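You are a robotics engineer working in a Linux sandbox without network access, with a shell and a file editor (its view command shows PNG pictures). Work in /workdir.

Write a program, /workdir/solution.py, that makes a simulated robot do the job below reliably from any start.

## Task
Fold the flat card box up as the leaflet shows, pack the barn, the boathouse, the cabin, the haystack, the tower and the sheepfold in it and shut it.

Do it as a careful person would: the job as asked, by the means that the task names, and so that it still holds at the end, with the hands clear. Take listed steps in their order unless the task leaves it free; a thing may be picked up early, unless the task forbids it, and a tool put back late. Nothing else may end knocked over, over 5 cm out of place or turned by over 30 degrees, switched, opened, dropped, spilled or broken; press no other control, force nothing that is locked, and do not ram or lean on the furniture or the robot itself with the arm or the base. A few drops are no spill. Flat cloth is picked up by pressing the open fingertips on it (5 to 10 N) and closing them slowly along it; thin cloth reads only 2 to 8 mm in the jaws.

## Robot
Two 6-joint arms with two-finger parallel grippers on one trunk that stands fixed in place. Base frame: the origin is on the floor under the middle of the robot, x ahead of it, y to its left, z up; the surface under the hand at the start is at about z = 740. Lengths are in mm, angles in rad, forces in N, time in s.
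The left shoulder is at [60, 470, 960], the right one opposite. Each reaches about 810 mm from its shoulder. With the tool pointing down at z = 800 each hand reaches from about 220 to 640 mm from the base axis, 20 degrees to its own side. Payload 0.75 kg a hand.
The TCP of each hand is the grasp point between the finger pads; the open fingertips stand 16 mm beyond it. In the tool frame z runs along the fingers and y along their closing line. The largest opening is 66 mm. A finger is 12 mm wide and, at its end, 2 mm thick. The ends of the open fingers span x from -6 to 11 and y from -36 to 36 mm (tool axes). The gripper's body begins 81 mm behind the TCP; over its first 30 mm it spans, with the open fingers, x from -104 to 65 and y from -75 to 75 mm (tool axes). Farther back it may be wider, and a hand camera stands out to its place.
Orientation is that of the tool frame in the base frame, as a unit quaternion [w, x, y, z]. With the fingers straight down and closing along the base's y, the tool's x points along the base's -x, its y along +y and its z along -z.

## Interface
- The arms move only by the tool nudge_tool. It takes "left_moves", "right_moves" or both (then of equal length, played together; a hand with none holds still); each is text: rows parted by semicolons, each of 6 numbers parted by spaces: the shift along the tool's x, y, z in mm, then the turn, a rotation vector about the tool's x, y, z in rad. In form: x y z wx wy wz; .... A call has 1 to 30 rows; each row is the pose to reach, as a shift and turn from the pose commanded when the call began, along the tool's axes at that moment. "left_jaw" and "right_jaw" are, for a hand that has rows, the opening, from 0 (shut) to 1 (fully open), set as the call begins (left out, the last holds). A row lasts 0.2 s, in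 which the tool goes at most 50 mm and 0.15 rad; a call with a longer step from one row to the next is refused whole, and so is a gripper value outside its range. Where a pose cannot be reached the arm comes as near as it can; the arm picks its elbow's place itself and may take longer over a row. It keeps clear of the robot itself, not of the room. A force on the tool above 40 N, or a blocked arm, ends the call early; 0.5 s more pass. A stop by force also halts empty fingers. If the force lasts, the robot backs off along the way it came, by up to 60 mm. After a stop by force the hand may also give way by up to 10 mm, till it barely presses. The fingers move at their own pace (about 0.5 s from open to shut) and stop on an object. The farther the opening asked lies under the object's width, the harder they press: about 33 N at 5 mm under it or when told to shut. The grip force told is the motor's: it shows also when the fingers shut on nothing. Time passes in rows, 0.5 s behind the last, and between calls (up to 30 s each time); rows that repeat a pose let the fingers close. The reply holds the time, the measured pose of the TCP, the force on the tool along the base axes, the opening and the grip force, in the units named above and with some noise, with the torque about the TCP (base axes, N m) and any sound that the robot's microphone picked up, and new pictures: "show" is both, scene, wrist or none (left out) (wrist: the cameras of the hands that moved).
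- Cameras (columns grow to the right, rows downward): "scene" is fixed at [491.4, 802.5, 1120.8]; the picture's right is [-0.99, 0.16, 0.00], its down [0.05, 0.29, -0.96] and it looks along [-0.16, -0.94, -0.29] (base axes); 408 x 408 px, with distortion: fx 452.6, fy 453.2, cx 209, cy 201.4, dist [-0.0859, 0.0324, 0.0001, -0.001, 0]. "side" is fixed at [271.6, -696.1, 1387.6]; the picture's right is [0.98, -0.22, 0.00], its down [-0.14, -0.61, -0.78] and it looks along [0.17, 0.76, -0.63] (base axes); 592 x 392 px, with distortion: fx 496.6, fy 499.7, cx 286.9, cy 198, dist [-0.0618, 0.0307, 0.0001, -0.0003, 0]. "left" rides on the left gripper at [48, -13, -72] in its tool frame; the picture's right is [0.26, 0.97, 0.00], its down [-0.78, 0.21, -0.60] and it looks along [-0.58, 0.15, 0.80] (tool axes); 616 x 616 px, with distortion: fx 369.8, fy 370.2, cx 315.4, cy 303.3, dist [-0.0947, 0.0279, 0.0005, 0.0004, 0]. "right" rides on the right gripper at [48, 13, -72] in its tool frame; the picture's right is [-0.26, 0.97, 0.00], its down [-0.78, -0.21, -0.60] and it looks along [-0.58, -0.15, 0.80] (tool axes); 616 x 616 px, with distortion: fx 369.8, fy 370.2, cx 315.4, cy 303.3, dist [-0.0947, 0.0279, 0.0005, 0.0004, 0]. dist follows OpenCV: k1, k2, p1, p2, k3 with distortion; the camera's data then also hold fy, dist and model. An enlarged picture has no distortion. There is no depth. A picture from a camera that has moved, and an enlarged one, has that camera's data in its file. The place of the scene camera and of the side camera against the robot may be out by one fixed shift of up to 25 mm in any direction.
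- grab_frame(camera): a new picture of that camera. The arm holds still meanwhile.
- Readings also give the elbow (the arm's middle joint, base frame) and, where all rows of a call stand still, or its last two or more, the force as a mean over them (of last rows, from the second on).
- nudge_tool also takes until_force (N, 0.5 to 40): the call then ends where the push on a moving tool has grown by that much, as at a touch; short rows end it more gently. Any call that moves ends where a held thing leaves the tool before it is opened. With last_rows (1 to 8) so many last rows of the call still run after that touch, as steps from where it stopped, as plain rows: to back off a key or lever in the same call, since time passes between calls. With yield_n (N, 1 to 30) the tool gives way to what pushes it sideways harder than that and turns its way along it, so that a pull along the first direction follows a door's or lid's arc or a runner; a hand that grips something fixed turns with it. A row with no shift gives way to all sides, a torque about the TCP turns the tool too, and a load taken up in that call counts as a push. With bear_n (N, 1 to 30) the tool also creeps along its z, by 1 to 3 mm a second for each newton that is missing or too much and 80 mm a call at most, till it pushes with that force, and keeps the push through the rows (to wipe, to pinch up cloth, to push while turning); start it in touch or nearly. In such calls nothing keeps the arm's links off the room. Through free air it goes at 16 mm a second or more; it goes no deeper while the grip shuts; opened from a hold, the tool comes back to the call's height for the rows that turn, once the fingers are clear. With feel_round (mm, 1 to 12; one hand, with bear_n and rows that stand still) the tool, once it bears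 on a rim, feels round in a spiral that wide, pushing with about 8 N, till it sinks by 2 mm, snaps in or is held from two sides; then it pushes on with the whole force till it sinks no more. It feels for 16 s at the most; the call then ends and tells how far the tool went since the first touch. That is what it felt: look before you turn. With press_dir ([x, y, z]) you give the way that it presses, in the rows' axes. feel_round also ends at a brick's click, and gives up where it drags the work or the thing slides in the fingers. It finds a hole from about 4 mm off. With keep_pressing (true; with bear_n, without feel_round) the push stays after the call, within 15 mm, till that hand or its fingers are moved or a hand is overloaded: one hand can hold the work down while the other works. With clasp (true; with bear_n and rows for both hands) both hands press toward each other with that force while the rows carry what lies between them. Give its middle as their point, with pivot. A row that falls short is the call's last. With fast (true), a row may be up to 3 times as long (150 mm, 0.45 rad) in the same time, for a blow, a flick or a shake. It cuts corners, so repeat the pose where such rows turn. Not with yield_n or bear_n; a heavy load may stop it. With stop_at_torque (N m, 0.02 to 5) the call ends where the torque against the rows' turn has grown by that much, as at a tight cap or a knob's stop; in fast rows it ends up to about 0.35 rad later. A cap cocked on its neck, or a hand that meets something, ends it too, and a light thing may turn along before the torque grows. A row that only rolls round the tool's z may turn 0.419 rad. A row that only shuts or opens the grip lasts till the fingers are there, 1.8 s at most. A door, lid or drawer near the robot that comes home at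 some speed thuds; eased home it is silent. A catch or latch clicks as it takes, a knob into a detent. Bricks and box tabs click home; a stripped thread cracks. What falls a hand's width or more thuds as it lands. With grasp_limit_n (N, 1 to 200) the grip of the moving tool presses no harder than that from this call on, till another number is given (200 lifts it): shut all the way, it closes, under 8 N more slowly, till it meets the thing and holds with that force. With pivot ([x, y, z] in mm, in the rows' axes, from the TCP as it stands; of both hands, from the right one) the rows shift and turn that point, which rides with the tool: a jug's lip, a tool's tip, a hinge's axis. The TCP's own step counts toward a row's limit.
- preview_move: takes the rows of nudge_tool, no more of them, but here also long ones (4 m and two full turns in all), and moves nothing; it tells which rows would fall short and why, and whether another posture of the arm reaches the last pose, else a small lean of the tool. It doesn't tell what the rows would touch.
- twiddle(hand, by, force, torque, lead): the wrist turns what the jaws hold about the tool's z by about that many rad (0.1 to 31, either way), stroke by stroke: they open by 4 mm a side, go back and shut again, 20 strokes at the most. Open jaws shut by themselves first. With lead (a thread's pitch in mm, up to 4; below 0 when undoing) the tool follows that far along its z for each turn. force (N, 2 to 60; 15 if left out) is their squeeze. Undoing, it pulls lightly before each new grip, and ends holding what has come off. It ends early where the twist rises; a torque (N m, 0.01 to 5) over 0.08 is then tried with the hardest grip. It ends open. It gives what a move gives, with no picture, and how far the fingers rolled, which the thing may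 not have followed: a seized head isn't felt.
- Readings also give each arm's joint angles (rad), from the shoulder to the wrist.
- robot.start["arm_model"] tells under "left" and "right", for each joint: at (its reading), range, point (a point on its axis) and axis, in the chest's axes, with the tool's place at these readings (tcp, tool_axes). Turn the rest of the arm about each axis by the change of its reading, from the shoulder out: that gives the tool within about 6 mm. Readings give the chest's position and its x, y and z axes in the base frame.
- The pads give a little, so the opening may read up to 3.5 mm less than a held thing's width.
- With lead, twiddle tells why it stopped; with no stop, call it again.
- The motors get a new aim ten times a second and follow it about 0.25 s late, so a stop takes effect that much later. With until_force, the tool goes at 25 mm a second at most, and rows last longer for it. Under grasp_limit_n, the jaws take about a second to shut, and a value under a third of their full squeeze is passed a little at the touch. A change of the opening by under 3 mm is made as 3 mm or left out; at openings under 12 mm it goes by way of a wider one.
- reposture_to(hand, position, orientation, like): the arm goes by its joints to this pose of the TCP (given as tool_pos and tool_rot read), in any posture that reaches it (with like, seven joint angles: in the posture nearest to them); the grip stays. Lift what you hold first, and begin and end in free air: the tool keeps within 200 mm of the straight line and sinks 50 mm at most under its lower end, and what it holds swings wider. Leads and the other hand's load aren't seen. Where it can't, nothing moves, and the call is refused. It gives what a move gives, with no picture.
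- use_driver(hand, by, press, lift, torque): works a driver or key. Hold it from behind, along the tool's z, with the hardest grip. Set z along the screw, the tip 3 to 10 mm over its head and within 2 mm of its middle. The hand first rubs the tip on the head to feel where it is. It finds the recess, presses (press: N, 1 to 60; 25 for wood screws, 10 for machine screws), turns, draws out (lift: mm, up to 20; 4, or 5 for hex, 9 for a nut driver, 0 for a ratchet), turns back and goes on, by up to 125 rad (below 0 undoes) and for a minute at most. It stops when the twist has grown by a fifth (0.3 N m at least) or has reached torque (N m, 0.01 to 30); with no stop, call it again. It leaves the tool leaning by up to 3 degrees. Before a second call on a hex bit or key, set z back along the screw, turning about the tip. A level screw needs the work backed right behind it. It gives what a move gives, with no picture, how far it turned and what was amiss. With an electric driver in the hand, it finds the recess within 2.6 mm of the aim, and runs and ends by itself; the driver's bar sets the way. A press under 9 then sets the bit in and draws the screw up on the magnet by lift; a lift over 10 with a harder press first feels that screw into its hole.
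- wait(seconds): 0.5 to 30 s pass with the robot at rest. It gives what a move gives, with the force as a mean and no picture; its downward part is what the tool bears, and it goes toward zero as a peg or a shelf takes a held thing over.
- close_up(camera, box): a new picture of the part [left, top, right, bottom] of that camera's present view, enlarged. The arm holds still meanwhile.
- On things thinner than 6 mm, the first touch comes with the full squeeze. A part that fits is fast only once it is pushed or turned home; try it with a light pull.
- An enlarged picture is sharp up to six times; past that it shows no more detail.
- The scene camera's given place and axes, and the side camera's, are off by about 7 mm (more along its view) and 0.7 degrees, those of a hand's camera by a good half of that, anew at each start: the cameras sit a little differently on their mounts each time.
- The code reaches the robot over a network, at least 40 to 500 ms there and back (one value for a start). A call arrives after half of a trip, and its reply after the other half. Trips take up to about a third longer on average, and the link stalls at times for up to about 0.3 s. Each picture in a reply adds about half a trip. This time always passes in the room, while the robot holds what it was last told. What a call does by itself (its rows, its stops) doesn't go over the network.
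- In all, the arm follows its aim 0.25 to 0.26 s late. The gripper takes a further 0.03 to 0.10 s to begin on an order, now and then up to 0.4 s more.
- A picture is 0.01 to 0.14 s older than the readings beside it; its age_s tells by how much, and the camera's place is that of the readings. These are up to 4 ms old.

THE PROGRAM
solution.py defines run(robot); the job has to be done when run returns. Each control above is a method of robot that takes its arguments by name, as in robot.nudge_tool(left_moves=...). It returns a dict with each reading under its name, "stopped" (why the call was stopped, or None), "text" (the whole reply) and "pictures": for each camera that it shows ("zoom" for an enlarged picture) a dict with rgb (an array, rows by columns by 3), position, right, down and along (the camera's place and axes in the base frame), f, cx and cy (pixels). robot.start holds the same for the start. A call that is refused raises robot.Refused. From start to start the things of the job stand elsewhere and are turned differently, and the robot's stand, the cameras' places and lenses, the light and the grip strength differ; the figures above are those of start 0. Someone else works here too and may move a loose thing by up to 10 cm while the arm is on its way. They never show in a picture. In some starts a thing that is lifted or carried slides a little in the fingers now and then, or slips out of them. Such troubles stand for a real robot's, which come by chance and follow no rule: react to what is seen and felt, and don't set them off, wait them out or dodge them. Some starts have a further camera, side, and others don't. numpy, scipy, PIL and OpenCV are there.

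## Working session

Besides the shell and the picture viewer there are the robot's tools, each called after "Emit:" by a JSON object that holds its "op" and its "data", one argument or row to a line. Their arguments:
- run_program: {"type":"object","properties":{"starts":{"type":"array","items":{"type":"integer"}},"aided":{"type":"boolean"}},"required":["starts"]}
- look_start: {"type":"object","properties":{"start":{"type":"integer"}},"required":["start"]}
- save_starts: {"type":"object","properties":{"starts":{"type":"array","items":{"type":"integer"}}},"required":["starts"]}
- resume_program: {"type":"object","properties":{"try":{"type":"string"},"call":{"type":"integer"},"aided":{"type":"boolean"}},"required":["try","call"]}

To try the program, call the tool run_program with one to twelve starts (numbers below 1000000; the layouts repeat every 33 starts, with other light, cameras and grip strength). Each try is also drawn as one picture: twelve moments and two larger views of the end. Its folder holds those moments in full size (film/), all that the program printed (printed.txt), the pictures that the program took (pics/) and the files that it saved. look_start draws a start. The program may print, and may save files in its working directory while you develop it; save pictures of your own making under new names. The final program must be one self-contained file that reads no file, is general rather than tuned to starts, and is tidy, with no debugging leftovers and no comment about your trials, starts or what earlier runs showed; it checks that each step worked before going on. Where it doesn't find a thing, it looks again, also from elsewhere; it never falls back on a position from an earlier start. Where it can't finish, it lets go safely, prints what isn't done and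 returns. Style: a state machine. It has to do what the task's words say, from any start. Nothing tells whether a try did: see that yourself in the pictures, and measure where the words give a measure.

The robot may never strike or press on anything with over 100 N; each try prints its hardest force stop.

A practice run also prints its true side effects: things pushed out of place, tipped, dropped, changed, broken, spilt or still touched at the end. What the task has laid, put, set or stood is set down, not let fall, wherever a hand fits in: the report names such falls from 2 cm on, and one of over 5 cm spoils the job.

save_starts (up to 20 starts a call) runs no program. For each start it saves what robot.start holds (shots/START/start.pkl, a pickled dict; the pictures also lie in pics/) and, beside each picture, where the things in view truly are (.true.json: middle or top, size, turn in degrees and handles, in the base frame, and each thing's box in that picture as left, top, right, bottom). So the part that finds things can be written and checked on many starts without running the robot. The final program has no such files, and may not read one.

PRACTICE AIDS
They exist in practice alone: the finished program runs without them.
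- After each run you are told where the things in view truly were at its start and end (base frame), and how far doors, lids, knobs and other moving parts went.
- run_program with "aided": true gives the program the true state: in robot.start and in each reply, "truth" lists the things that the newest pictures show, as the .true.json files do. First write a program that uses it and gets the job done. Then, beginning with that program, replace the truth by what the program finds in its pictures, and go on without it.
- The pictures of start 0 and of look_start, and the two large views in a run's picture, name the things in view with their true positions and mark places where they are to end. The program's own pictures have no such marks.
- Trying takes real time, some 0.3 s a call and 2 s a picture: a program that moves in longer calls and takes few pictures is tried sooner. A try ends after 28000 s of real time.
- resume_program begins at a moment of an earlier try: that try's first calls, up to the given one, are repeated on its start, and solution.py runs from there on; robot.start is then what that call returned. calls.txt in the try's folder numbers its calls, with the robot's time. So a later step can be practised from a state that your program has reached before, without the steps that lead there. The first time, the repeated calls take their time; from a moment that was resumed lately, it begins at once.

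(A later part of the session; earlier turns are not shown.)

```bash
cd /workdir; cat fin/h_job.py
```

```text
# ---------------------------------------------------------------------------- the state machine

# Views for the hand cameras: (orientation of the tool, the point looked at, its distance).
OVERVIEW = {"left": (tool(-Z, -X), (330, 110, TABLE_Z), 380), "right": (tool(-Z, -X), (330, -130, TABLE_Z), 380)}
ROUGH_VIEWS = [
    {"left": (tool(lean(0, -30), Y), (0, 110, 0), 320), "right": (tool(lean(0, 20), -Y), (0, -30, 0), 330)},
    {"left": (tool(lean(-8, -25), (1, 0.5, 0)), (10, 150, 0), 300),
     "right": (tool(lean(-8, 18), (1, -0.3, 0)), (10, -60, 0), 300)},
]
FINE_VIEWS = [
    {"left": (tool(-Z, -X), (-20, 190, 0), 250), "right": (tool(-Z, -X), (-20, -100, 0), 250)},
    {"left": (tool(lean(0, -55), -X), (-60, 150, 0), 250), "right": (tool(lean(0, 45), -X), (-60, -70, 0), 270)},
    {"left": (tool(lean(-15, -30), (-1, -0.6, 0)), (-70, 60, 0), 230),
     "right": (tool(lean(25, 25), (-1, -1, 0)), (50, -80, 0), 250)},
    {"left": (tool(lean(25, -25), (-1, 1, 0)), (70, 130, 0), 230), "right": (tool(lean(0, 25), -Y), (0, -70, 0), 260)},
    {"left": (tool(lean(0, -35), Y), (0, -40, 0), 260), "right": (tool(lean(0, 15), X), (20, -110, 0), 250)},
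    {"left": (tool(lean(0, -35), Y), (0, 150, 0), 260), "right": (tool(lean(-13, 0), Y), (0, -100, 0), 230)},
    {"left": (tool(lean(0, -40), X), (40, 190, 0), 230), "right": (tool(lean(13, 0), Y), (-30, -100, 0), 230)},
]
BOX_VIEWS = [
    {"left": (upright(-12), (0, 100, 20), 300), "right": (upright(15), (0, -60, 20), 290)},
    {"left": (tool(lean(15, -15), (-1, 0.6, 0)), (0, 60, 20), 340),
     "right": (tool(lean(15, 15), (-1, -0.6, 0)), (0, -30, 20), 340)},
]
SEARCH_VIEWS = [
    {"left": (tool(lean(22, -12), -X), (190, 170, 0), 360), "right": (tool(lean(22, 12), -X), (190, -130, 0), 360)},
    {"left": (tool(lean(0, -10), -X), (90, 260, 0), 340), "right": (tool(lean(0, 8), -X), (60, -200, 0), 360)},
    {"left": (tool(lean(0, -15), Y), (230, 180, 0), 320), "right": (tool(lean(0, 12), -X), (0, 0, 0), 300)},
    {"left": (tool(lean(0, -12), -X), (0, 0, 0), 320), "right": (tool(lean(12, 15), -Y), (220, -170, 0), 320)},
]
FURTHER_VIEWS = [
    {"left": (tool(lean(0, -32), Y), (0, 200, 0), 360), "right": (tool(lean(-10, 20), -Y), (-70, -150, 0), 320)},
    {"left": (tool(lean(-10, -30), Y), (130, 100, 0), 355), "right": (tool(lean(10, 10), -Y), (150, -270, 0), 320)},
    {"left": (tool(lean(-12, -25), Y), (-100, 120, 0), 340), "right": (tool(lean(0, 30), -Y), (170, -20, 0), 340)},
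]
# The box's distance and turn: to have its left side clear of the robot's stand, its right side within reach, and for the rest.
FAR, NEAR, WORK = (390, 5), (331, -2), (378, 0)
DRIFT = (20, 28, 8)             # how far it may stray from the last of these


def front(wall, top, inner):
    return {"front wall": wall, "wall top": top, "inner wall": inner}


class Job:
    """Each state is a method that returns the next state's name.

    A folding state moves on only once the pictures show its step done; till then it tries it and looks again.
    """

    def __init__(self, robot):
        self.rig = Rig(robot)
        self.box = None
        self.sightings = []
        self.guesses, self.doubts = [{}], {}    # how the creases may have changed since the last look
        self.bends = {}
        self.pinching = False
        self.places = {}                        # of the things found
        self.furniture = None
        self.grasp = None                       # of the thing that is held
        self.misses = Counter()                 # failed attempts at each thing
        self.fallen = set()                     # things that slipped from the jaws and have not been set down since
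        self.interrupted = None

    def take_box(self, box):
        for name, place in self.places.items():
            if self.box.holds(place):
                moved = box.frame() @ inverse(self.box.frame()) @ on_table(*place)
                self.places[name] = vec(*moved[:2, 3], yaw_of(moved))
        self.box, self.rig.frame = box, box.frame()

    def packed(self):
        """The things in the box that are out of the way of the lid's wings and flap, and need not be set down anew."""
        def stowed(name, place):
            x, y, _ = apply(inverse(self.box.frame()) @ on_table(*place), corners_of(name)).T
            return np.abs(x).max() < 74 and y.min() > -61 and y.max() < 73

        return [name for name, place in self.places.items()
                if stowed(name, place) and (name not in self.fallen or self.misses[name] > 2)]

    def look(self):
        """Find the box anew with the free hands, and return their pictures."""
        self.rig.frame = self.box.frame()
        busy = "right" if self.pinching else self.grasp and self.grasp.hand
        hands = [hand for hand in HANDS if hand != busy]
        for hand in hands:
            self.rig.rise(hand, 110)
        pictures = []
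        for views in BOX_VIEWS:
            pictures += self.rig.photograph({hand: views[hand] for hand in hands})
            box = len(pictures) > 1 and locate_box(pictures, [self.box.folded(g) for g in self.guesses], self.doubts)
            if box:
                self.take_box(box)
                self.guesses, self.doubts = [{}], {}
                return pictures
        raise Trouble("the box is not to be seen")

    def fold(self, action, *arguments, guesses, doubts):
        """Do a fold and look what came of it; doubts gives the creases that may be anywhere in a range."""
        self.guesses, self.doubts = guesses, doubts
        action(self.rig, self.box, *arguments)
        self.look()

    def bend(self, name, first, wanted):
        """How far to bend a crease: at a further attempt, further by what it sprang back too much."""
        self.bends[name] = first if name not in self.bends or self.box[name] < wanted - 25 else min(
            self.bends[name] + (wanted - self.box[name]) / 0.6, first + 15)
        return self.bends[name]

    def station(self, x, yaw):
        return vec(x, np.clip(self.box.place[1], -68, -40), yaw)

    def move_to(self, station, leeway=(10, 15, 5)):
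        """Bring the box to a station unless it is there.  It trails the hands, so each attempt aims further beyond."""
        for attempt in range(1, 5):
            goal = self.station(*station)
            if np.all(np.abs(self.box.place - goal) < leeway):
                return
            beyond = goal + attempt * np.clip((goal - self.box.place) / 2, (-4, -4, -1), (4, 4, 1))
            if self.box["front wall"] > 80:
                self.pinch()
                slide_box(self.rig, self.box, beyond)
            else:
                drag_blank(self.rig, self.box, [beyond])
            self.take_box(Box(goal, self.box.angles))
            self.look()
        raise Trouble("the box does not get to its place")

    def pinch(self):
        if not self.pinching:
            pinch_front_wall(self.rig)
            self.pinching = True

    def hold_at_work(self):
        self.move_to(WORK, DRIFT)
        self.pinch()

    def unpinch(self):
        if self.pinching:
            let_go_front_wall(self.rig)
            self.pinching = False

    def contents_seen(self, added):
        """Look whether the packed things, and those just added at their spots, are in the box."""
        pictures = self.look()
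        survey = Survey(self.box).add(pictures)
        spots = {**{name: self.places[name] for name in self.packed()}, **added}
        fits = {name: survey.match(name, spot) for name, spot in spots.items()}
        seen = {name: place for name, (place, quality) in fits.items() if quality > 0.3}
        self.places.update(seen)
        return len(seen) == len(spots)

    def let_go(self):
        """Put a held thing back, open the jaws, and take the hands up, first along their fingers."""
        rig, grasp = self.rig, self.grasp
        rig.frame = np.eye(4)
        if grasp:
            rig.rise(grasp.hand, TABLE_Z + 200)
            rig.travel({**PARKED, grasp.hand: shift(0, 0, 200) @ grasp.pose})
            self.grasp = None
            release(rig, grasp.hand, grasp.pose)
        self.pinching = False
        for hand in HANDS[::-1]:
            here = rig.pose(hand)
            if rig.tip(hand)[2] < TABLE_Z + 200:
                rig.move(hand, here, jaw=rig.arms[hand].width + 14, rest=2, grasp_limit_n=200)
                rig.move(hand, rig.within_reach(hand, here @ shift(0, 0, -60)), step=10)
                rig.rise(hand, TABLE_Z + 200)

    def step(self, state):
        try:
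            return getattr(self, state)()
        except Trouble as trouble:
            print(f"{state}: {trouble}")
            if state != "recover":
                self.interrupted = state
            return "recover"

    # The states.

    def recover(self):
        self.let_go()
        if not self.bends:
            return "survey"
        if self.interrupted in ("search", "pick", "place"):
            return "search"
        self.guesses = self.guesses + [{}]
        self.look()
        return self.interrupted

    def survey(self):
        """Find the flat blank, and learn from it roughly how the arms' readings are off."""
        rig = self.rig
        rig.frame = np.eye(4)
        pictures = rig.photograph(OVERVIEW)
        blank = search_box(pictures, Box((350, 0, 0)), np.arange(-60, 61, 4))
        rig.frame = on_table(*blank.place[:2], 0)
        for views in ROUGH_VIEWS:
            pictures += rig.photograph(views)
        self.sightings = [sight_blank(pictures, blank)]
        if len(self.sightings[0]) < 4:
            return "survey"
        blank, agreeing = calibrate(list(rig.arms.values()), self.sightings)
        self.take_box(blank)
        return "lay_out" if min(agreeing) >= 2 else "survey"

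    def lay_out(self):
        """Bring the blank square before the robot, keeping it back while it moves along the table."""
        x, y, _ = self.box.place
        goal = self.station(*FAR)
        back = [vec(min(x, goal[0] - 0.7 * (goal[1] - y)), *goal[1:])] if goal[1] - y > 60 else []
        drag_blank(self.rig, self.box, back + [goal])
        self.take_box(Box(goal))
        return "measure"

    def measure(self):
        """Learn the arms' errors well, from postures like those of the work."""
        pictures = [p for views in FINE_VIEWS for p in self.rig.photograph(views)]
        sightings = sight_blank(pictures, search_box(pictures[:2], self.box, np.arange(-40, 41, 4)))
        if len(sightings) < 10:
            return "survey"
        self.sightings.append(sightings)
        blank, agreeing = calibrate(list(self.rig.arms.values()), self.sightings)
        if min(agreeing) < 5:
            return "survey"
        self.take_box(blank)
        self.sightings = []
        return "sides"

    def sides(self):
        for way, station in ((-1, FAR), (1, NEAR)):
            name, ears = side_name(way), [side_name(way, end + " ear") for end in ("front", "back")]
            if self.box[name] < 87:
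                self.move_to(station)
                self.fold(fold_side, way, self.bend(name, 156, 92), guesses=[{name: 92, **dict.fromkeys(ears, -40)}],
                          doubts={name: (0.1, 130), **dict.fromkeys(ears, (-60, 15))})
                return "sides"
        return "front_ears"

    def front_ears(self):
        for way in (1, -1):
            name = side_name(way, "front ear")
            if self.box[name] < 76:
                self.move_to(WORK)
                self.fold(fold_front_ear, way, self.bend(name, 150, 85), guesses=[{name: 85}], doubts={name: (-60, 130)})
                return "front_ears"
        return "front_wall"

    def front_wall(self):
        if self.box["front wall"] > 30:
            return "roll_over"
        self.move_to(WORK, DRIFT)
        self.fold(raise_front_wall, guesses=[front(50, 30, 2), front(25, 15, 2), front(0.1, 0.1, 0.1)], doubts={})
        return "front_wall"

    def roll_over(self):
        if self.box["front wall"] > 80 and self.rig.clicks:
            return "back_ears"
        if self.box["front wall"] < 80:
            self.move_to(WORK, DRIFT)
        sprung = [front(50, top, inner) for top in (30, 57) for inner in (2, 28, 55)]
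        self.fold(roll_front_wall, guesses=[front(90, 92, 87)] + sprung, doubts={"inner wall": (0.1, 100)})
        return "roll_over"

    def back_ears(self):
        for way in (1, -1):
            name = side_name(way, "back ear")
            if self.box[name] < 80:
                self.hold_at_work()
                self.fold(fold_back_ear, way, self.bend(name, 157, 90), guesses=[{name: 90}], doubts={name: (-60, 130)})
                return "back_ears"
        return "back_wall"

    def back_wall(self):
        if lid_slope(self.box) > 30:
            return "wings"
        self.hold_at_work()
        self.fold(raise_back_wall, guesses=[{"back wall": 42, "lid": 1}], doubts={"back wall": (0.1, 80)})
        return "back_wall"

    def wings(self):
        for way in (1, -1):
            name = side_name(way, "lid wing")
            if self.box[name] < 89:
                self.hold_at_work()
                self.fold(fold_wing, way, 15, guesses=[{name: 96}], doubts={name: (0.1, 140)})
                return "wings"
        return "flap"

    def flap(self):
        if self.box["lid flap"] > 53:
            self.unpinch()
            return "shut" if len(self.packed()) == len(THINGS) else "search"
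        self.hold_at_work()
        self.fold(fold_flap, self.bend("lid flap", 108, 60), guesses=[{"lid flap": 60}], doubts={"lid flap": (0.1, 100)})
        return "flap"

    def search(self):
        """Look over the table and into the box for the six things, and map what else stands there."""
        pictures = self.look()
        survey = Survey(self.box).add(pictures)
        found = {name: self.places[name] for name in self.packed()}
        for more in (SEARCH_VIEWS, FURTHER_VIEWS):
            for views in more:
                survey.add(self.rig.photograph(views))
            found.update(survey.find())
            if len(found) == len(THINGS) and not self.misses:
                break
        self.places, self.furniture = found, survey.furniture(found)
        return "pick"

    def planner(self, name):
        self.rig.frame = np.eye(4)
        return Planner(self.rig, self.box, self.furniture, self.places, name)

    def pick(self):
        """Take the thing that is easiest to get at, after a close look that it is still there."""
        rig, waiting = self.rig, [name for name in self.places if name not in self.packed()]
        if not waiting:
            return "shut" if len(self.places) == len(THINGS) else "search"
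        grasps = [grasp for grasp in (self.planner(name).grasp() for name in waiting) if grasp]
        if not grasps:
            raise Trouble("no hand gets at the " + " or the ".join(waiting))
        grasp = min(grasps, key=lambda g: g.cost + 30 * self.misses[g.name] - 70 * self.box.holds(self.places[g.name]))
        hover(rig, grasp)
        planned = self.places[grasp.name]
        yaws = planned[2] + vec(0, -4, 4, -8, 8)
        seen, quality = Survey(self.box).add(rig.snapshots([grasp.hand])).match(grasp.name, planned, yaws)
        if quality > 0.22:
            self.places[grasp.name] = seen
            grasp = grasp._replace(pose=on_table(*seen) @ inverse(on_table(*planned)) @ grasp.pose)
            room = min(rig.arms[grasp.hand].reach(grasp.pose @ shift(0, 0, -back))[1] for back in (0, 20))
            if np.linalg.norm((seen - planned)[:2]) > 8 or room < 0:
                return "pick"
            if close_on(rig, grasp):
                self.grasp = grasp
                return "place"
            rig.move(grasp.hand, grasp.pose, grasp.pose @ shift(0, 0, -80), jaw=grasp.opening, grasp_limit_n=200)
        self.misses[grasp.name] += 1
        return "search"

    def place(self):
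        """Carry the held thing over the box, make sure that the box is still there, and stand the thing in it."""
        rig, grasp = self.rig, self.grasp
        planner = self.planner(grasp.name)
        end, spot = planner.set_down(grasp)
        rig.move(grasp.hand, *planner.carry(grasp, end), step=25, swing=0.12, rest=2)
        held = rig.arms[grasp.hand].width > 10
        if held:
            borne, due = support(rig.snapshots(HANDS), self.box, 5)
            if borne < 0.5 * due:
                rig.rise(grasp.hand, TABLE_Z + 200)
                rig.travel(PARKED)
                self.look()
                return "place"
            held = release(rig, grasp.hand, end)
        rig.move(grasp.hand, rig.aim(grasp.hand), grasp_limit_n=200)
        self.grasp = None
        del self.places[grasp.name]
        self.fallen = self.fallen - {grasp.name} if held else self.fallen | {grasp.name}
        rig.rise(grasp.hand, TABLE_Z + 180)
        if held and self.contents_seen({grasp.name: spot}):
            return "pick"
        self.misses[grasp.name] += 1
        return "search"

    def shut(self):
        gape = 180 - self.box["back wall"] - self.box["lid"]
        if gape < 5:
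            return "done"
        if gape > 15 and self.box["lid flap"] < 50:
            return "flap"
        if gape > 15:
            self.move_to(WORK, DRIFT)
            self.unpinch()
        self.fold(shut_lid if gape > 15 else press_lid, doubts={"lid": (0.1, 100), "back wall": (40, 92)},
                  guesses=[{"back wall": 88, "lid": 92, "lid flap": 87}, {"back wall": 52, "lid": 55, "lid flap": 62}, {}])
        return "shut"


# How often each state may be entered, in the order of the job, and what it is for.
STATES = {
    "survey": (5, "finding the flat box"),
    "lay_out": (5, "laying it out"),
    "measure": (5, "measuring it"),
    "sides": (9, "raising the sides"),
    "front_ears": (8, "folding in the front ears"),
    "front_wall": (5, "raising the front wall"),
    "roll_over": (5, "locking the front wall"),
    "back_ears": (8, "folding in the back ears"),
    "back_wall": (5, "raising the back wall"),
    "wings": (10, "folding the lid's wings"),
    "flap": (8, "folding the lid's flap"),
    "search": (10, "finding the things"),
    "pick": (30, "picking them up"),
    "place": (20, "packing them"),
    "shut": (7, "shutting the lid"),
    "recover": (10, None),
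}


def run(robot):
    job, state, entered = Job(robot), "survey", Counter()
    while state != "done" and entered[state] < STATES[state][0]:
        entered[state] += 1
        state = job.step(state)
    if state == "done":
        print("The box is folded, packed and shut.")
        return
    try:
        job.let_go()
    except Trouble as trouble:
        print(f"letting go: {trouble}")
    remaining = list(STATES)[list(STATES).index(job.interrupted if state == "recover" else state):-1]
    print("Not done:", ", ".join(STATES[name][1] for name in remaining))
    print("Not packed:", ", ".join(name for name in THINGS if name not in job.packed()) or "nothing")
```

```bash
cd /workdir; cat fin/f_things.py
```

```text
# ------------------------------------------------------------------------- the things to pack

# Sizes, and colours as (warm, green, light) against the table.  A thing's place is (x, y, yaw) in the base frame.
Thing = namedtuple("Thing", "length width height eaves colours")
THINGS = {
    "barn": Thing(38, 24, 24, 14, [(1.15, -0.3, -0.9), (0.9, -0.24, -1.4)]),
    "boathouse": Thing(34, 22, 24, 14, [(-0.66, -0.04, -0.6), (-0.4, -0.04, -1.1)]),
    "cabin": Thing(28, 20, 22, 13, [(0.05, 0.35, -0.55), (0.15, 0.27, -1.0)]),
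    "haystack": Thing(28, 28, 24, 14, [(1.05, 0.37, 0.1), (1.15, 0.33, -0.6)]),
    "tower": Thing(30, 24, 22, 22, [(-0.02, -0.06, -0.8), (0.1, -0.06, -1.5)]),
    "sheepfold": Thing(34, 24, 17, 17, [(0.14, 0.01, -0.4), (0.26, 0.01, -0.9), (0.42, -0.04, -1.3)]),
}
BACKGROUNDS = {
    "table": [(0, 0, 0), (0, 0, -0.3)],
    "card": [(0.42, 0.04, 0.1), (0.55, 0.05, -0.3), (0.68, 0.05, -0.8)],
    "paper": [(0.06, 0, 0.4)],
}
FOLD_WALL = 4
PATCH = 42          # half the side of the patch of table in which a thing is matched


def corners_of(name):
    length, width, height, eaves, _ = THINGS[name]
    if length == width:
        return np.array([length / 2 * in_xy(a) + z * Z for a in range(0, 360, 30) for z in (0, eaves)] + [height * Z])
    return np.array([(x * length / 2, y * width / 2, z) for x in (-1, 1)
                     for y, z in ((-1, 0), (1, 0), (-1, eaves), (1, eaves), (0, height))])


def templates(name, yaw, eye):
    """Masks of where a thing's colour shows and where not, on the plane through its middle, as seen from an eye.

    For the sheepfold, masks of its pale rim and of its dark hollow follow.
    """
    def mask(corners):
        corners = corners @ turn(Z, yaw).T - THINGS[name].height / 2 * Z
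        cast = eye + (corners - eye) * eye[2] / (eye[2] - corners[:, 2:])
        hull = cv2.convexHull(np.int32(16 * (cast[:, :2] + PATCH)))
        return cv2.fillConvexPoly(np.zeros((2 * PATCH + 1,) * 2, np.float32), hull, 1, shift=4)

    corners = corners_of(name)
    inside = mask(corners)
    pairs = [(inside, cv2.dilate(inside, np.ones((11, 11))) - inside)]
    if name == "sheepfold":
        top = corners[corners[:, 2] > 0]
        hollow = mask(top - FOLD_WALL * np.sign(top) * (1, 1, 0))
        pairs.append((mask(top) - hollow, hollow))
    return pairs


def likenesses(picture):
    """For each thing and background, how much each pixel has its colour (0 to 1)."""
    grey = (np.abs(picture.warm) < 0.06) & (np.abs(picture.green) < 0.03) & (picture.clear > 0)
    level = np.percentile(picture.light[grey if grey.any() else ...], 40)
    scale = np.float32([1, 3, 0.55])
    pixels = cv2.GaussianBlur(np.dstack([picture.warm, picture.green, picture.light - level]), (0, 0), 1) * scale
    colours = {**{name: thing.colours for name, thing in THINGS.items()}, **BACKGROUNDS}
    near = {name: sum(1 / (0.003 + np.sum((pixels - np.float32(c) * scale) ** 2, axis=2)) ** 2 for c in shades)
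            for name, shades in colours.items()}
    total = sum(near.values())
    shares = {name: (value / total).astype(np.float32) for name, value in near.items()}
    variance = cv2.blur(picture.light ** 2, (9, 9)) - cv2.blur(picture.light, (9, 9)) ** 2
    rough = shares["sheepfold"] * np.clip(variance / 0.06 ** 2, 0, 1) * picture.clear      # stone, in part as grey as the table
    filled = cv2.morphologyEx(rough, cv2.MORPH_CLOSE, cv2.getStructuringElement(cv2.MORPH_ELLIPSE, (19, 19)))
    shares["sheepfold"] = filled * (shares["sheepfold"] + shares["table"])
    shares["tower"] += 0.5 * shares["barn"]                                                # it has a red foot
    shares["table"] = cv2.blur(shares["table"], (5, 5))
    shares["paper"] = cv2.morphologyEx(shares["paper"], cv2.MORPH_CLOSE, np.ones((45, 45)))
    shares["pale"] = np.clip(0.5 + 2 * (picture.light - cv2.GaussianBlur(picture.light, (0, 0), 12)), 0, 1)
    return {name: share.astype(np.float16) for name, share in shares.items()}


class Survey:
    """What some pictures show of the table round the box and of the box's floor."""

    def __init__(self, box):
        self.box, self.pictures, self.shares = box, [], []
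        self.xs, self.ys = np.arange(220, 860, 4.0), np.arange(-480, 440, 4.0)
        self.views = []

    def add(self, pictures):
        for picture in pictures:
            self.pictures.append(picture)
            self.shares.append(likenesses(picture))
            self.views.append(self.view(picture, grid(self.xs, self.ys, TABLE_Z + 11)))
        return self

    def view(self, picture, points):
        """Pixels of a grid of points, and weights that grow with nearness and are 0 where a point is hidden."""
        eye = picture.camera()[:3, 3]
        pixels, distance = picture.project(points), np.linalg.norm(points - eye, axis=2)
        unhidden = self.box.depths(eye, points.reshape(-1, 3)).reshape(distance.shape) > distance
        weights = sample(picture.clear, pixels) * unhidden * (eye[2] - TABLE_Z) * 300 / distance ** 2
        return pixels, weights.astype(np.float32)

    def spots(self, name):
        """Where the thing's colour forms a spot of about its size, the likeliest first."""
        total = weight = 0
        for shares, (pixels, weights) in zip(self.shares, self.views):
            like = sample(shares[name], pixels) * (weights > 0)
            weights = cv2.blur(weights, (5, 5))
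            total = total + weights * (cv2.blur(like, (5, 5)) - cv2.blur(like, (17, 17)))
            weight = weight + weights
        scores = (total / (weight + 0.3)).astype(np.float32)
        rows, columns = np.nonzero((scores >= cv2.dilate(scores, np.ones((9, 9)))) & (scores > 0.1))
        return [vec(self.xs[columns[i]], self.ys[rows[i]]) for i in np.argsort(-scores[rows, columns])[:5]]

    def match(self, name, near, yaws=range(0, 180, 6)):
        """The place near a point where the thing's looks fit best, and how well (0 to 1)."""
        thing, leeway = THINGS[name], 14
        middle = vec(*near[:2], TABLE_Z + CARD * self.box.holds(near) + thing.height / 2)
        steps = np.arange(-PATCH - leeway, PATCH + leeway + 1)
        patches = []
        for picture, shares in zip(self.pictures, self.shares):
            pixels, weights = self.view(picture, middle + grid(steps, steps, 0))
            if weights[PATCH:-PATCH, PATCH:-PATCH].any():
                likes = [sample(shares[cue], pixels) * weights for cue in (name, "pale")]
                patches.append((picture.camera()[:3, 3] - middle, likes, weights))
        best = (None, 0)
        for yaw in (yaws if thing.length > thing.width else yaws[:1]) if patches else []:
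            sums = sum(np.array([[cv2.matchTemplate(image, shape / shape.sum(), cv2.TM_CCORR)
                                  for shape in shapes for image in (like, weights)]
                                 for like, shapes in zip(likes, templates(name, yaw, eye))]) for eye, likes, weights in patches)
            within = sums[:, 0] / (np.maximum(sums[:, 1], 0.8 * sums[:, 1].max()) + 0.05)
            contrasts = within - (sums[:, 2] + 0.05) / (sums[:, 3] + 0.05)
            _, quality, _, cell = cv2.minMaxLoc(np.maximum(contrasts.mean(axis=0), 0.85 * contrasts[0]))
            if quality > best[1]:
                best = vec(*(middle[:2] + cell - leeway), yaw), quality
        return best

    def find(self):
        """The places of the things that show; of two that claim one place, the better fit has it."""
        fits = [(*self.match(name, spot), name) for name in THINGS for spot in self.spots(name)]
        places = {}
        for place, quality, name in sorted(fits, key=lambda fit: -fit[1]):
            if quality > 0.36 and name not in places and all(
                    np.linalg.norm((place - other)[:2]) > 15 for other in places.values()):
                places[name] = place
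        return places

    def furniture(self, places):
        """Points of space taken by what stands round about, from the ground that no picture shows bare.

        Leaflets lean away from the robot; all else counts as upright.  On the left the table ends, so only paper counts there.
        """
        def votes(images, points):
            pixels = [p.project(points) for p in self.pictures]
            return sum((sample(p.clear, at) > 0.5) & (sample(image, at) > 0.7)
                       for p, image, at in zip(self.pictures, images, pixels))

        def solid(mask):
            return cv2.morphologyEx(np.uint8(mask), cv2.MORPH_OPEN, np.ones((3, 3)))

        ground = grid(self.xs[::2], self.ys[::2], TABLE_Z + 8)
        shown = votes([p.clear for p in self.pictures], ground)
        bare, paper = (votes([shares[name] for shares in self.shares], ground) for name in ("table", "paper"))
        covered = (shown > 1) & (bare == 0)
        for place in places.values():
            covered &= np.linalg.norm(ground[..., :2] - place[:2], axis=2) > 26
        leaning = cv2.morphologyEx(solid(covered & (paper >= shown / 2)), cv2.MORPH_CLOSE, np.ones((5, 5)))
        upright = solid(covered & (ground[..., 1] < self.box.place[1] - 120) & (cv2.dilate(leaning, np.ones((7, 7))) == 0))
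        layers = []
        for height in range(0, 200, 10):
            layers.append(ground[(leaning > 0) | (upright > 0) & (height < 110)] + height * Z)
            leaning = np.roll(leaning, 1, axis=1) * (np.arange(leaning.shape[1]) > 0)
        return np.vstack(layers)


# ------------------------------------------------------------------------------------- packing
# All poses here are in the base frame.  Costs weigh what makes a grasp unsure against how close it comes to things.

GRIP_POINT = vec(2.5, 0, 10)
SLOTS = np.array([(x, y) for x in (-44, 0, 44) for y in (-22, 30)])

# The hand as balls (x, y, z, radius, the room they want), in the tool frame; the finger is the one at +y, shut.
FINGER_BALLS = np.array([(x, 1 + 0.24 * min(s, 52), 16 - s, 1 + 0.24 * min(s, 52), 2.5 + 0.07 * s)
                         for s in (1, 5, 10, 16, 24, 34, 48, 68) for x in np.linspace(-2.5 - 0.2 * s, 6 + 0.04 * s, 4)])
BODY_BALLS = np.array([(x, y, -88, 18, 10) for x in (-18, 8) for y in np.linspace(-61, 61, 6)]
                      + [(46, y, -82, 20, 10) for y in (-5, 5)] + [(0, 0, z, 40, 10) for z in (-125, -160, -200)]
                      + [(x, y, -112, 24, 10) for x in (-55, -78, -98) for y in (-8, 8)])

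Grasp = namedtuple("Grasp", "cost name hand pose opening tilt")


def hull_points(name):
    corners = corners_of(name)
    return np.vstack([share * corners + (1 - share) * corner for corner in corners for share in (0.25, 0.5, 1)])


def cheapest(options, rest_of_cost):
    """The option (cost, ...) that is cheapest with the rest of its cost, which is only worked out where it matters."""
    best = (np.inf, None)
    for cost, *option in sorted(options, key=lambda option: option[0]):
        if cost >= best[0]:
            break
        best = min(best, (cost + rest_of_cost(best[0] - cost, *option), option), key=lambda pair: pair[0])
    return best


class Planner:
    """Plans how one thing is picked up and set down, with all else in the way."""

    def __init__(self, rig, box, furniture, places, name):
        self.rig, self.box, self.name, self.place = rig, box, name, places[name]
        self.others = [place for other, place in places.items() if other != name]
        things = [apply(shift(0, 0, CARD * box.holds(place)) @ on_table(*place), hull_points(other))
                  for other, place in places.items() if other != name]
        self.obstacles = cKDTree(np.vstack([box.walls(), furniture, *things]))

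    def cost(self, hand, poses, opening, limit=np.inf, load=np.zeros((0, 5))):
        """The cost of the worst of some poses: 25 where a ball touches; at the limit the rest is left out."""
        arm = self.rig.arms[hand]
        finger = FINGER_BALLS + (0, opening / 2, 0, 0, 0)
        balls = np.vstack([finger, finger * (1, -1, 1, 1, 1), load, BODY_BALLS])
        radii, wanted = np.vstack([balls[:, 3:], [(35, 10)] * 4]).T
        worst = 0
        for goal in poses:
            q, room = arm.reach(goal)
            if room < 5 or worst >= limit:
                return np.inf
            elbow, wrist = arm.chain(q + arm.offset)[2][2:4]
            centres = np.vstack([apply(goal, balls[:, :3]), np.linspace(wrist, elbow, 7)[1:5]])
            stand = np.hypot(np.maximum(centres[:, 0] - 180, 0), np.maximum(centres[:, 2] - 833, 0))
            distance = np.minimum(self.obstacles.query(centres, distance_upper_bound=55)[0] - 1.5, stand)
            distance = np.minimum(distance, np.where(wanted >= 10, centres[:, 2] - TABLE_Z, np.inf))
            closeness = np.clip(1 - (distance - radii) / wanted, 0, 4).max()
            worst = max(worst, 25 * closeness ** 2 + 0.2 * max(0, 25 - room) + 8 * (q[4] < 0.2))
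        return worst

    def grasp(self):
        """The best grasp: across or along the thing, tilted about the closing line, and skewed or rolled if it must be."""
        thing, (x, y, yaw) = THINGS[self.name], self.place
        if thing.length > thing.width:
            ways = [(yaw + across + skew, size + 0.3 * abs(skew), 0.02 * skew ** 2 + 2 * (across % 180 == 0))
                    for across, size in zip((0, 90, 180, 270), (thing.length, thing.width) * 2)
                    for skew in (0, -13, 13, -25, 25)]
        else:
            ways = [(heading, thing.width, 0) for heading in range(0, 360, 15)]

        def pose_of(heading, tilt, roll):
            rot = tool(-Z, in_xy(heading + 90)) @ turn(Y, tilt) @ turn(X, roll)
            height = 3 + 6 * cos(tilt) + 5 * sin(abs(tilt)) + 20 * sin(abs(roll)) + CARD * self.box.holds(self.place)
            return pose(rot, vec(x, y, TABLE_Z + height) - rot @ GRIP_POINT)

        def rest_of_cost(limit, hand, opening, size, *angles):
            there = pose_of(*angles)
            poses = [there] + [there @ shift(0, 0, -back) for back in (20, 80)] + [shift(0, 0, up) @ there for up in (30, 70)]
            return max(self.cost(hand, poses, opening, limit), self.cost(hand, [there], size, limit))

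        options = [(cost + 0.004 * tilt ** 2 + 0.04 * roll ** 2 + 4 * (play < 12) + (hand == "left"),
                    hand, size + play, size - 4, heading, tilt, roll)
                   for hand in HANDS for heading, size, cost in ways for play in (16, 9)
                   for tilt in range(-48, 49, 8) for roll in (0, -12, 12)]
        cost, option = cheapest(options, rest_of_cost)
        return option and Grasp(cost, self.name, option[0], pose_of(*option[3:]), option[1], option[4])

    def load(self, grasp):
        """The held thing as balls in the tool frame."""
        length, width, height, *_ = THINGS[self.name]
        middles = [((length - width) / 2 * end, 0, height / 2) for end in (-1, 1)]
        return np.array([(*p, width / 2 + 1, 6) for p in apply(inverse(grasp.pose) @ on_table(*self.place), middles)])

    def set_down(self, grasp):
        """The tool pose that stands the held thing on a free spot of the box's floor, and the spot.

        The corners are filled first, which leaves the roomy middle for the awkward grasps.
        """
        corners = apply(inverse(grasp.pose) @ on_table(*self.place), corners_of(self.name))
        load, opening = self.load(grasp), self.rig.arms[grasp.hand].width + 10

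        def pose_of(spot, heading, untilt):
            rot = turn(Z, heading) @ grasp.pose[:3, :3] @ turn(Y, untilt)
            turned = corners @ rot.T
            return pose(rot, vec(*(spot - turned.mean(axis=0))[:2], TABLE_Z + CARD + 0.5 - turned[:, 2].min()))

        def rest_of_cost(limit, *option):
            return self.cost(grasp.hand, [shift(0, 0, up) @ pose_of(*option) for up in (0, 25, 70)], opening, limit, load)

        spots = [(0.5 * np.linalg.norm(SLOTS - spot[:2], axis=1).min() + 0.15 * (44 - abs(spot[0])), apply(self.box.frame(), spot))
                 for spot in grid(np.linspace(-44, 44, 9), np.linspace(-22, 30, 5), 0).reshape(-1, 3)]
        options = [(cost + 0.015 * untilt ** 2 + 0.01 * abs(heading), spot, heading, untilt)
                   for cost, spot in spots if all(np.linalg.norm((spot - other)[:2]) > 30 for other in self.others)
                   for heading in range(-180, 180, 15) for untilt in range(-24, 25, 8) if abs(grasp.tilt + untilt) <= 40]
        cost, option = cheapest(options, rest_of_cost)
        if not option:
            raise Trouble(f"there is no room for the {self.name}")
        return pose_of(*option), option[0]

    def carry(self, grasp, end):
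        """The lowest free way from where the hand is to above the end pose; it may swerve round the open lid."""
        rig, hand = self.rig, grasp.hand
        start = rig.aim(hand)

        def way(height, swerve):
            first = rig.within_reach(hand, shift(0, 0, max(0, (grasp.pose - start)[2, 3] + height)) @ start)
            last = rig.within_reach(hand, shift(0, 0, height) @ end)
            middle = rig.within_reach(hand, shift(*swerve * in_xy(-55)) @ rig.route(hand, first, last, 2)[0])
            return [first] + rig.route(hand, first, middle, 8) + rig.route(hand, middle, last, 8)

        def rest_of_cost(limit, *option):
            return self.cost(hand, way(*option), rig.arms[hand].width, limit, self.load(grasp))

        option = cheapest([(0.1 * height + 0.01 * swerve, height, swerve)
                           for height in (66, 90, 120, 160, 200) for swerve in (0, 40, 80, 120)], rest_of_cost)[1]
        return way(*option or (200, 0))


PARKED = {"left": pose(tool(lean(15, -25), -X), (280, 250, 1010)), "right": pose(tool(lean(15, 30), -X), (280, -300, 990))}


def hover(rig, grasp):
    """Park the other hand and bring the jaws before the thing, where their camera sees it."""
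    before = grasp.pose @ shift(0, 0, -80)
    for hand in HANDS:
        rig.rise(hand, TABLE_Z + 200)
    rig.travel({**PARKED, grasp.hand: shift(0, 0, TABLE_Z + 220 - before[2, 3]) @ before}, {grasp.hand: grasp.opening})
    rig.move(grasp.hand, before, step=30, rest=1)


def close_on(rig, grasp):
    """Tells whether the jaws hold something."""
    rig.move(grasp.hand, grasp.pose @ shift(0, 0, -20), grasp.pose, step=10, rest=1)
    rig.move(grasp.hand, grasp.pose, jaw=0, rest=5, grasp_limit_n=18)
    return rig.arms[grasp.hand].width > 10


def release(rig, hand, there):
    """Lower the held thing till the tool is at a pose, and leave it there; tells whether it was held till then."""
    rig.move(hand, shift(0, 0, 15) @ there)
    rig.move(hand, there, step=5, rest=1)
    width = rig.arms[hand].width
    rig.move(hand, rig.aim(hand), jaw=width + 10, rest=3, grasp_limit_n=200)
    rig.move(hand, shift(0, 0, 25) @ there, shift(0, 0, 70) @ there, step=12)
    return width > 10
```

```bash
cd /workdir; cat fin/a_geom.py fin/b_arm.py
```

```text
"""Fold a flat postal box, pack six model buildings in it and shut it.

Lengths are in mm and angles in degrees, apart from joint angles (rad).  The box frame has its
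origin under the middle of the box's floor, y towards the lid and z up.
"""
import re
from collections import Counter, namedtuple

import cv2
import numpy as np
from scipy.spatial import cKDTree
from scipy.spatial.transform import Rotation

HANDS = ("left", "right")
TABLE_Z = 740.0
X, Y, Z = np.eye(3)
NO_FORCE = np.zeros(3)


class Trouble(Exception):
    """A step cannot go on as planned."""


# ------------------------------------------------------------------------------------ geometry

def vec(*values):
    return np.array(values, float)


def unit(v):
    v = np.asarray(v, float)
    return v / np.maximum(np.linalg.norm(v, axis=-1, keepdims=True), 1e-9)


def cos(degrees):
    return np.cos(np.radians(degrees))


def sin(degrees):
    return np.sin(np.radians(degrees))


def angle_of(x, y):
    return np.degrees(np.arctan2(y, x))


def rotation(rotvec):
    return cv2.Rodrigues(np.asarray(rotvec, float))[0]


def rotvec_of(matrix):
    return Rotation.from_matrix(matrix).as_rotvec()


def turn(axis, degrees):
    return rotation(axis * np.radians(degrees))


def pose(rot=np.eye(3), position=(0, 0, 0)):
    matrix = np.eye(4)
    matrix[:3, :3] = rot
    matrix[:3, 3] = position
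    return matrix


def shift(x, y, z):
    return pose(position=(x, y, z))


def on_table(x, y, yaw):
    return pose(turn(Z, yaw), (x, y, TABLE_Z))


def yaw_of(p):
    return angle_of(p[0, 0], p[1, 0])


def inverse(p):
    return pose(p[:3, :3].T, -p[:3, :3].T @ p[:3, 3])


def apply(p, points):
    return np.asarray(points, float) @ p[:3, :3].T + p[:3, 3]


def twist(v):
    """The pose of a small motion: three turns (degrees), then three shifts."""
    return pose(rotation(np.radians(v[:3])), v[3:6])


def twist_of(p):
    return np.r_[np.degrees(rotvec_of(p[:3, :3])), p[:3, 3]]


def blend(a, b, share):
    rot = a[:3, :3] @ rotation(share * rotvec_of(a[:3, :3].T @ b[:3, :3]))
    return pose(rot, a[:3, 3] + share * (b[:3, 3] - a[:3, 3]))


def gap(a, b):
    """Distance (mm) and angle (rad) between two poses."""
    return np.linalg.norm(a[:3, 3] - b[:3, 3]), np.linalg.norm(rotvec_of(a[:3, :3].T @ b[:3, :3]))


def tool(fingers, camera_side):
    """Tool orientation from the way the fingers point and the side its camera is on."""
    z = unit(fingers)
    x = unit(np.asarray(camera_side, float) - z * (z @ camera_side))
    return np.column_stack([x, np.cross(z, x), z])


def lean(towards_x, towards_y):
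    """Straight down, with the fingertips swung so many degrees towards +x and +y."""
    return unit([np.tan(np.radians(towards_x)), np.tan(np.radians(towards_y)), -1])


def in_xy(degrees):
    return vec(cos(degrees), sin(degrees), 0)


def in_yz(degrees):
    return vec(0, cos(degrees), sin(degrees))



def robust_step(misses, start, prior, spread, scale):
    """One Gauss-Newton step from start towards no misses and the prior; misses beyond scale count less.

    Returns the new values and their information matrix.
    """
    now = misses(start)
    slopes = np.column_stack([(misses(start + 1e-3 * way) - now) / 1e-3 for way in np.eye(len(start))])
    step = np.zeros(len(start))
    for widening in (4, 2, 1, 1, 1):
        weighted = slopes.T / (1 + ((now + slopes @ step) / (scale * widening)) ** 2)
        information = weighted @ slopes + np.diag(spread ** -2.0)
        step = -np.linalg.solve(information, weighted @ now + (start - prior) / spread ** 2)
    return start + step, information

# ---------------------------------------------------------------------------------------- arms

JOINTS = [0, 1, 3, 4, 5, 6]
UPPER_ARM, ELBOW_BEND = np.hypot(60, 300), np.arctan2(60, 300)
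FOREARM, WRIST_TO_TCP, WRIST_REACH = 300.0, 199.8, 603.0
OPEN = 66.0
JOINT_STIFFNESS = vec(127, 260, 230, 40, 130, 15)      # N m / rad


def fingertip(finger=0, width=0.0):
    """A fingertip in the tool frame; finger is +1 or -1 along y, 0 for the middle."""
    return vec(2.5, finger * width / 2, 16)


def tip_at(rot, point, finger=0, width=0.0):
    return pose(rot, np.asarray(point, float) - rot @ fingertip(finger, width))


def finger_towards(rot, direction):
    return 1 if rot[:, 1] @ direction > 0 else -1


class Arm:
    """Kinematics of one arm, what has been learnt of its errors, and its present aim."""

    def __init__(self, name, start):
        model = start["arm_model"][name]
        self.name = name
        self.sign = np.sign(model["axis"][0][2])
        self.limits = np.array(model["range"])[JOINTS] + [0.03, -0.03]
        self.shoulder = vec(60, -470 * self.sign, 960)
        self.take(start)
        self.given_mount = inverse(self.reading) @ camera_pose(start["pictures"][name])
        self.set_errors(np.zeros(18))
        self.drift = np.zeros(6)        # the way each joint moved last, -1 to 1
        self.grey = None                # how its camera shows the colour of the table
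        self.stand_still()

    def set_errors(self, errors):
        """Offsets of the six joints' readings, a twist of the camera's mount, and one of the arm's base."""
        self.errors = errors
        self.offset = np.radians(errors[:6])
        self.mount = self.given_mount @ twist(errors[6:12])
        self.base = shift(*self.shoulder) @ twist(errors[12:]) @ shift(*-self.shoulder)

    def take(self, reply):
        w, x, y, z = reply[self.name + "_tool_rot"]
        self.reading = pose(Rotation.from_quat([x, y, z, w]).as_matrix(), reply[self.name + "_tool_pos"])
        self.joints = self.solve(self.reading)[0]
        self.width = reply[self.name + "_gripper_width"]

    def stand_still(self):
        self.command, self.aim, self.push = self.reading, self.joints, NO_FORCE

    def true_pose(self, joints):
        return self.base @ self.chain(joints + self.offset)[0]

    def chain(self, q):
        """Tool pose, joint axes and points on them."""
        base = rotation(Z * self.sign * q[0])
        elbow = self.shoulder + UPPER_ARM * (base @ rotation(Y * (q[1] + ELBOW_BEND)))[:, 2]
        fore = base @ rotation(Y * (q[1] + q[2]))
        wrist = elbow + FOREARM * fore[:, 2]
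        rolled = fore @ rotation(Z * self.sign * q[3])
        rot = rolled @ rotation(Y * q[4]) @ rotation(Z * self.sign * q[5])
        axes = np.array([Z * self.sign, base[:, 1], base[:, 1],
                         self.sign * fore[:, 2], rolled[:, 1], self.sign * rot[:, 2]])
        points = np.array([self.shoulder, self.shoulder, elbow, wrist, wrist, wrist])
        return pose(rot, wrist + WRIST_TO_TCP * rot[:, 2]), axes, points

    def solve(self, goal):
        """Joint angles for a tool pose, and the distance from the shoulder to the wrist."""
        v = goal[:3, 3] - WRIST_TO_TCP * goal[:3, 2] - self.shoulder
        span = np.linalg.norm(v)
        bend = np.arccos(np.clip((span ** 2 - UPPER_ARM ** 2 - FOREARM ** 2) / (2 * UPPER_ARM * FOREARM), -1, 1))
        pitch = (np.arctan2(np.hypot(v[0], v[1]), v[2]) - ELBOW_BEND
                 - np.arctan2(FOREARM * np.sin(bend), UPPER_ARM + FOREARM * np.cos(bend)))
        heading = np.arctan2(v[1], v[0])
        w = (rotation(Z * heading) @ rotation(Y * (pitch + bend + ELBOW_BEND))).T @ goal[:3, :3]
        return vec(self.sign * heading, pitch, bend + ELBOW_BEND, self.sign * np.arctan2(w[1, 2], w[0, 2]),
                   np.arccos(np.clip(w[2, 2], -1, 1)), self.sign * np.arctan2(w[2, 1], -w[2, 0])), span

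    def reach(self, goal):
        """Joint readings for a true tool pose, and the room (about mm) left to the arm's limits."""
        q, span = self.solve(inverse(self.base) @ goal)
        q = q - self.offset
        inside = np.minimum(q - self.limits[:, 0], self.limits[:, 1] - q).min()
        return q, min(WRIST_REACH - span, 200 * inside)

    def commands(self, plan, frozen):
        """Poses to command so that the soft, sticky joints follow a plan of (pose, force) rows."""
        solved = [self.reach(goal) for goal, _ in plan]
        if min(room for _, room in solved) < -2:
            raise Trouble(f"the {self.name} arm cannot reach")
        out = []
        for (q, _), (_, push) in zip(solved, plan):
            if not frozen:
                self.drift = np.clip(self.drift + (q - self.aim) / np.radians(0.08), -1, 1)
            self.aim, self.push = q, push
            tcp, axes, points = self.chain(q + self.offset)
            give = np.cross(axes, tcp[:3, 3] - points) @ push / 1000 / JOINT_STIFFNESS
            out.append(self.chain(q + self.lag(tcp, points) + give)[0])
        return out

    def lag(self, tcp, points):
        """How far friction keeps each joint behind its command; the shoulder's grows with the reach."""
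        lever = np.linalg.norm((0.5 * (tcp[:3, 3] + points[3]) - self.shoulder)[:2])
        raising = np.clip(1.25 + (lever - 430) * 0.0058, 1.0, 2.2)
        friction = vec(0.17, (raising + 0.7) / 2, 0.47, 0.28, 0.3, 0.33)
        return np.radians(vec(0, (0.7 - raising) / 2, 0, 0, 0, 0) + friction * self.drift)


def camera_pose(picture):
    u, _, vt = np.linalg.svd(np.column_stack([picture["right"], picture["down"], picture["along"]]))
    return pose(u @ vt, picture["position"])


class Rig:
    """Both arms.  Poses and forces are given in the frame `self.frame`."""

    def __init__(self, robot):
        self.robot = robot
        self.arms = {hand: Arm(hand, robot.start) for hand in HANDS}
        self.frame = np.eye(4)
        self.clicks = 0

    def call(self, name, **arguments):
        try:
            reply = getattr(self.robot, name)(**arguments)
        except self.robot.Refused as refusal:
            raise Trouble(f"{name} was refused: {refusal}") from None
        for arm in self.arms.values():
            arm.take(reply)
        self.clicks += reply.get("text", "").count("click")
        return reply

    def wait(self, seconds):
        self.call("wait", seconds=seconds)

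    def pose(self, hand):
        """Where the tool is."""
        arm = self.arms[hand]
        return inverse(self.frame) @ arm.true_pose(arm.joints)

    def aim(self, hand):
        """Where the tool was last sent."""
        arm = self.arms[hand]
        return inverse(self.frame) @ arm.true_pose(arm.aim)

    def tip(self, hand, finger=0):
        return apply(self.pose(hand), fingertip(finger, self.arms[hand].width))

    def play(self, commands, jaws, **options):
        """Send commanded poses, a row each; if the robot stops, returns the number of rows played and its reason."""
        count = len(next(iter(commands.values())))
        for first in range(0, count, 30):
            arguments = dict(options)
            for hand, poses in commands.items():
                back = inverse(self.arms[hand].command)
                steps = [back @ p for p in poses[first:first + 30]]
                arguments[hand + "_moves"] = ";".join(
                    "%.2f %.2f %.2f %.4f %.4f %.4f" % (*s[:3, 3], *rotvec_of(s[:3, :3])) for s in steps)
                if hand in jaws and first == 0:
                    arguments[hand + "_jaw"] = float(np.clip(jaws[hand] / OPEN, 0, 1))
            reason = self.call("nudge_tool", **arguments).get("stopped")
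            for hand, poses in commands.items():
                self.arms[hand].command = poses[first:first + 30][-1]
            if reason:
                row = re.search(r"row (\d+)", reason)
                return first + (int(row[1]) if row else 30), reason
        return None

    def rows(self, commands):
        """The commands with rows put in wherever a step is longer than the robot allows."""
        last = {hand: self.arms[hand].command for hand in commands}
        out = {hand: [] for hand in commands}
        for row in zip(*commands.values()):
            gaps = np.array([gap(last[hand], p) for hand, p in zip(commands, row)])
            count = max(1, int(np.ceil((gaps / [48, 0.145]).max())))
            for hand, p in zip(commands, row):
                out[hand] += [blend(last[hand], p, (i + 1) / count) for i in range(count)]
                last[hand] = p
        return out

    def follow(self, plans, jaws, frozen, feeling=False, **options):
        """Play plans to their end, and tell whether something left the jaws meanwhile.

        A hand that is stopped while it presses hard on purpose goes on with less force; one that feels its way stays there.
        """
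        commands = self.rows({hand: self.arms[hand].commands(plan, frozen) for hand, plan in plans.items()})
        stop = self.play(commands, jaws, **options)
        if not stop:
            return False
        played, reason = stop
        left = {hand: plan[min(len(plan) * played // len(commands[hand]), len(plan) - 1):] for hand, plan in plans.items()}
        holding = {hand: [(arm.true_pose(arm.aim), arm.push)] * 3
                   for hand, arm in self.arms.items() if hand not in plans and arm.push.any()}
        for arm in self.arms.values():
            arm.stand_still()
        slipped = "held thing" in reason
        hand = "left" if "left hand" in reason else "right"
        felt = feeling and hand in plans
        if not slipped and not felt:
            owner = left if hand in plans else holding
            if hand not in owner or np.linalg.norm(owner[hand][0][1]) < 10:
                raise Trouble(f"the {hand} hand met something")
            owner[hand] = [(goal, 0.8 * push) for goal, push in owner[hand]]
        if holding:
            self.follow(holding, {}, True)
        return not felt and self.follow(left, jaws, frozen, feeling, **options) or slipped

    def move_both(self, ways, jaws=None, step=20.0, swing=0.1, rest=0, frozen=False, **options):
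        """Move hands together through poses or (pose, force) pairs, `step` mm and `swing` rad a row."""
        plans = {hand: [] for hand in ways}
        now = {hand: (self.frame @ self.aim(hand), self.arms[hand].push) for hand in ways}
        for way in zip(*ways.values()):
            way = [w if isinstance(w, tuple) else (w, NO_FORCE) for w in way]
            then = {hand: (self.frame @ p, self.frame[:3, :3] @ f) for hand, (p, f) in zip(ways, way)}
            sizes = np.array([(*gap(now[h][0], then[h][0]), np.linalg.norm(then[h][1] - now[h][1])) for h in ways])
            count = max(1, int(np.ceil((sizes / [step, swing, 3.0]).max())))
            for hand in ways:
                (p0, f0), (p1, f1) = now[hand], then[hand]
                plans[hand] += [(blend(p0, p1, share), f0 + share * (f1 - f0)) for share in np.arange(1, count + 1) / count]
            now = then
        return self.follow({hand: plan + plan[-1:] * rest for hand, plan in plans.items()}, jaws or {}, frozen, **options)

    def move(self, hand, *ways, jaw=None, **options):
        return self.move_both({hand: ways}, {} if jaw is None else {hand: jaw}, **options)

    def rise(self, hand, height):
        """Stop pushing, then go straight up till the fingertips are at least that high."""
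        here = self.aim(hand)
        ways = [self.within_reach(hand, shift(0, 0, max(0, height - self.tip(hand)[2])) @ here)]
        if self.arms[hand].push.any():
            ways.insert(0, self.pose(hand))
        self.move(hand, *ways, step=30)

    def within_reach(self, hand, goal):
        """The pose, drawn towards the shoulder and kept off the joints' limits as far as it has to be."""
        arm, goal = self.arms[hand], self.frame @ goal
        for _ in range(60):
            if arm.solve(inverse(arm.base) @ goal)[1] < WRIST_REACH - 6:
                break
            goal = shift(*5 * unit((arm.shoulder - goal[:3, 3]) * [1, 1, 0])) @ goal
        return inverse(self.frame) @ arm.true_pose(np.clip(arm.reach(goal)[0], *arm.limits.T))

    def route(self, hand, start, goal, count=6):
        """Poses on a way that goes joint by joint, no lower than its lower end."""
        arm = self.arms[hand]
        first, last = (arm.reach(self.frame @ p)[0] for p in (start, goal))
        poses = [inverse(self.frame) @ arm.true_pose(first + (last - first) * i / count) for i in range(1, count)]
        raised = [shift(0, 0, max(0, min(start[2, 3], goal[2, 3]) - p[2, 3])) @ p for p in poses]
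        return [r if arm.reach(self.frame @ r)[1] > 5 else p for r, p in zip(raised, poses)] + [goal]

    def travel(self, goals, jaws=None):
        """Through free air, to the goals or to poses near them in reach."""
        ways = {hand: self.route(hand, self.aim(hand), self.within_reach(hand, goal)) for hand, goal in goals.items()}
        self.move_both(ways, jaws, step=44, swing=0.14)

    def viewpoint(self, hand, rot, target, distance):
        """The tool pose from which the camera sees the target clear of the fingers."""
        mount = self.arms[hand].mount
        return pose(rot, np.asarray(target, float) - rot @ (mount[:3, 3] + distance * unit(mount[:3, 2] - 0.4 * mount[:3, 1])))

    def snapshots(self, hands):
        reply = self.call("nudge_tool", show="wrist", **{hand + "_moves": "0 0 0 0 0 0" for hand in hands})
        return [Picture(reply["pictures"][hand], self.arms[hand]) for hand in hands]

    def photograph(self, views):
        """Take the hands to their views, each (orientation, target, distance), for a picture each."""
        self.travel({hand: self.viewpoint(hand, *view) for hand, view in views.items()}, dict.fromkeys(views, OPEN))
        return self.snapshots(views)
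```

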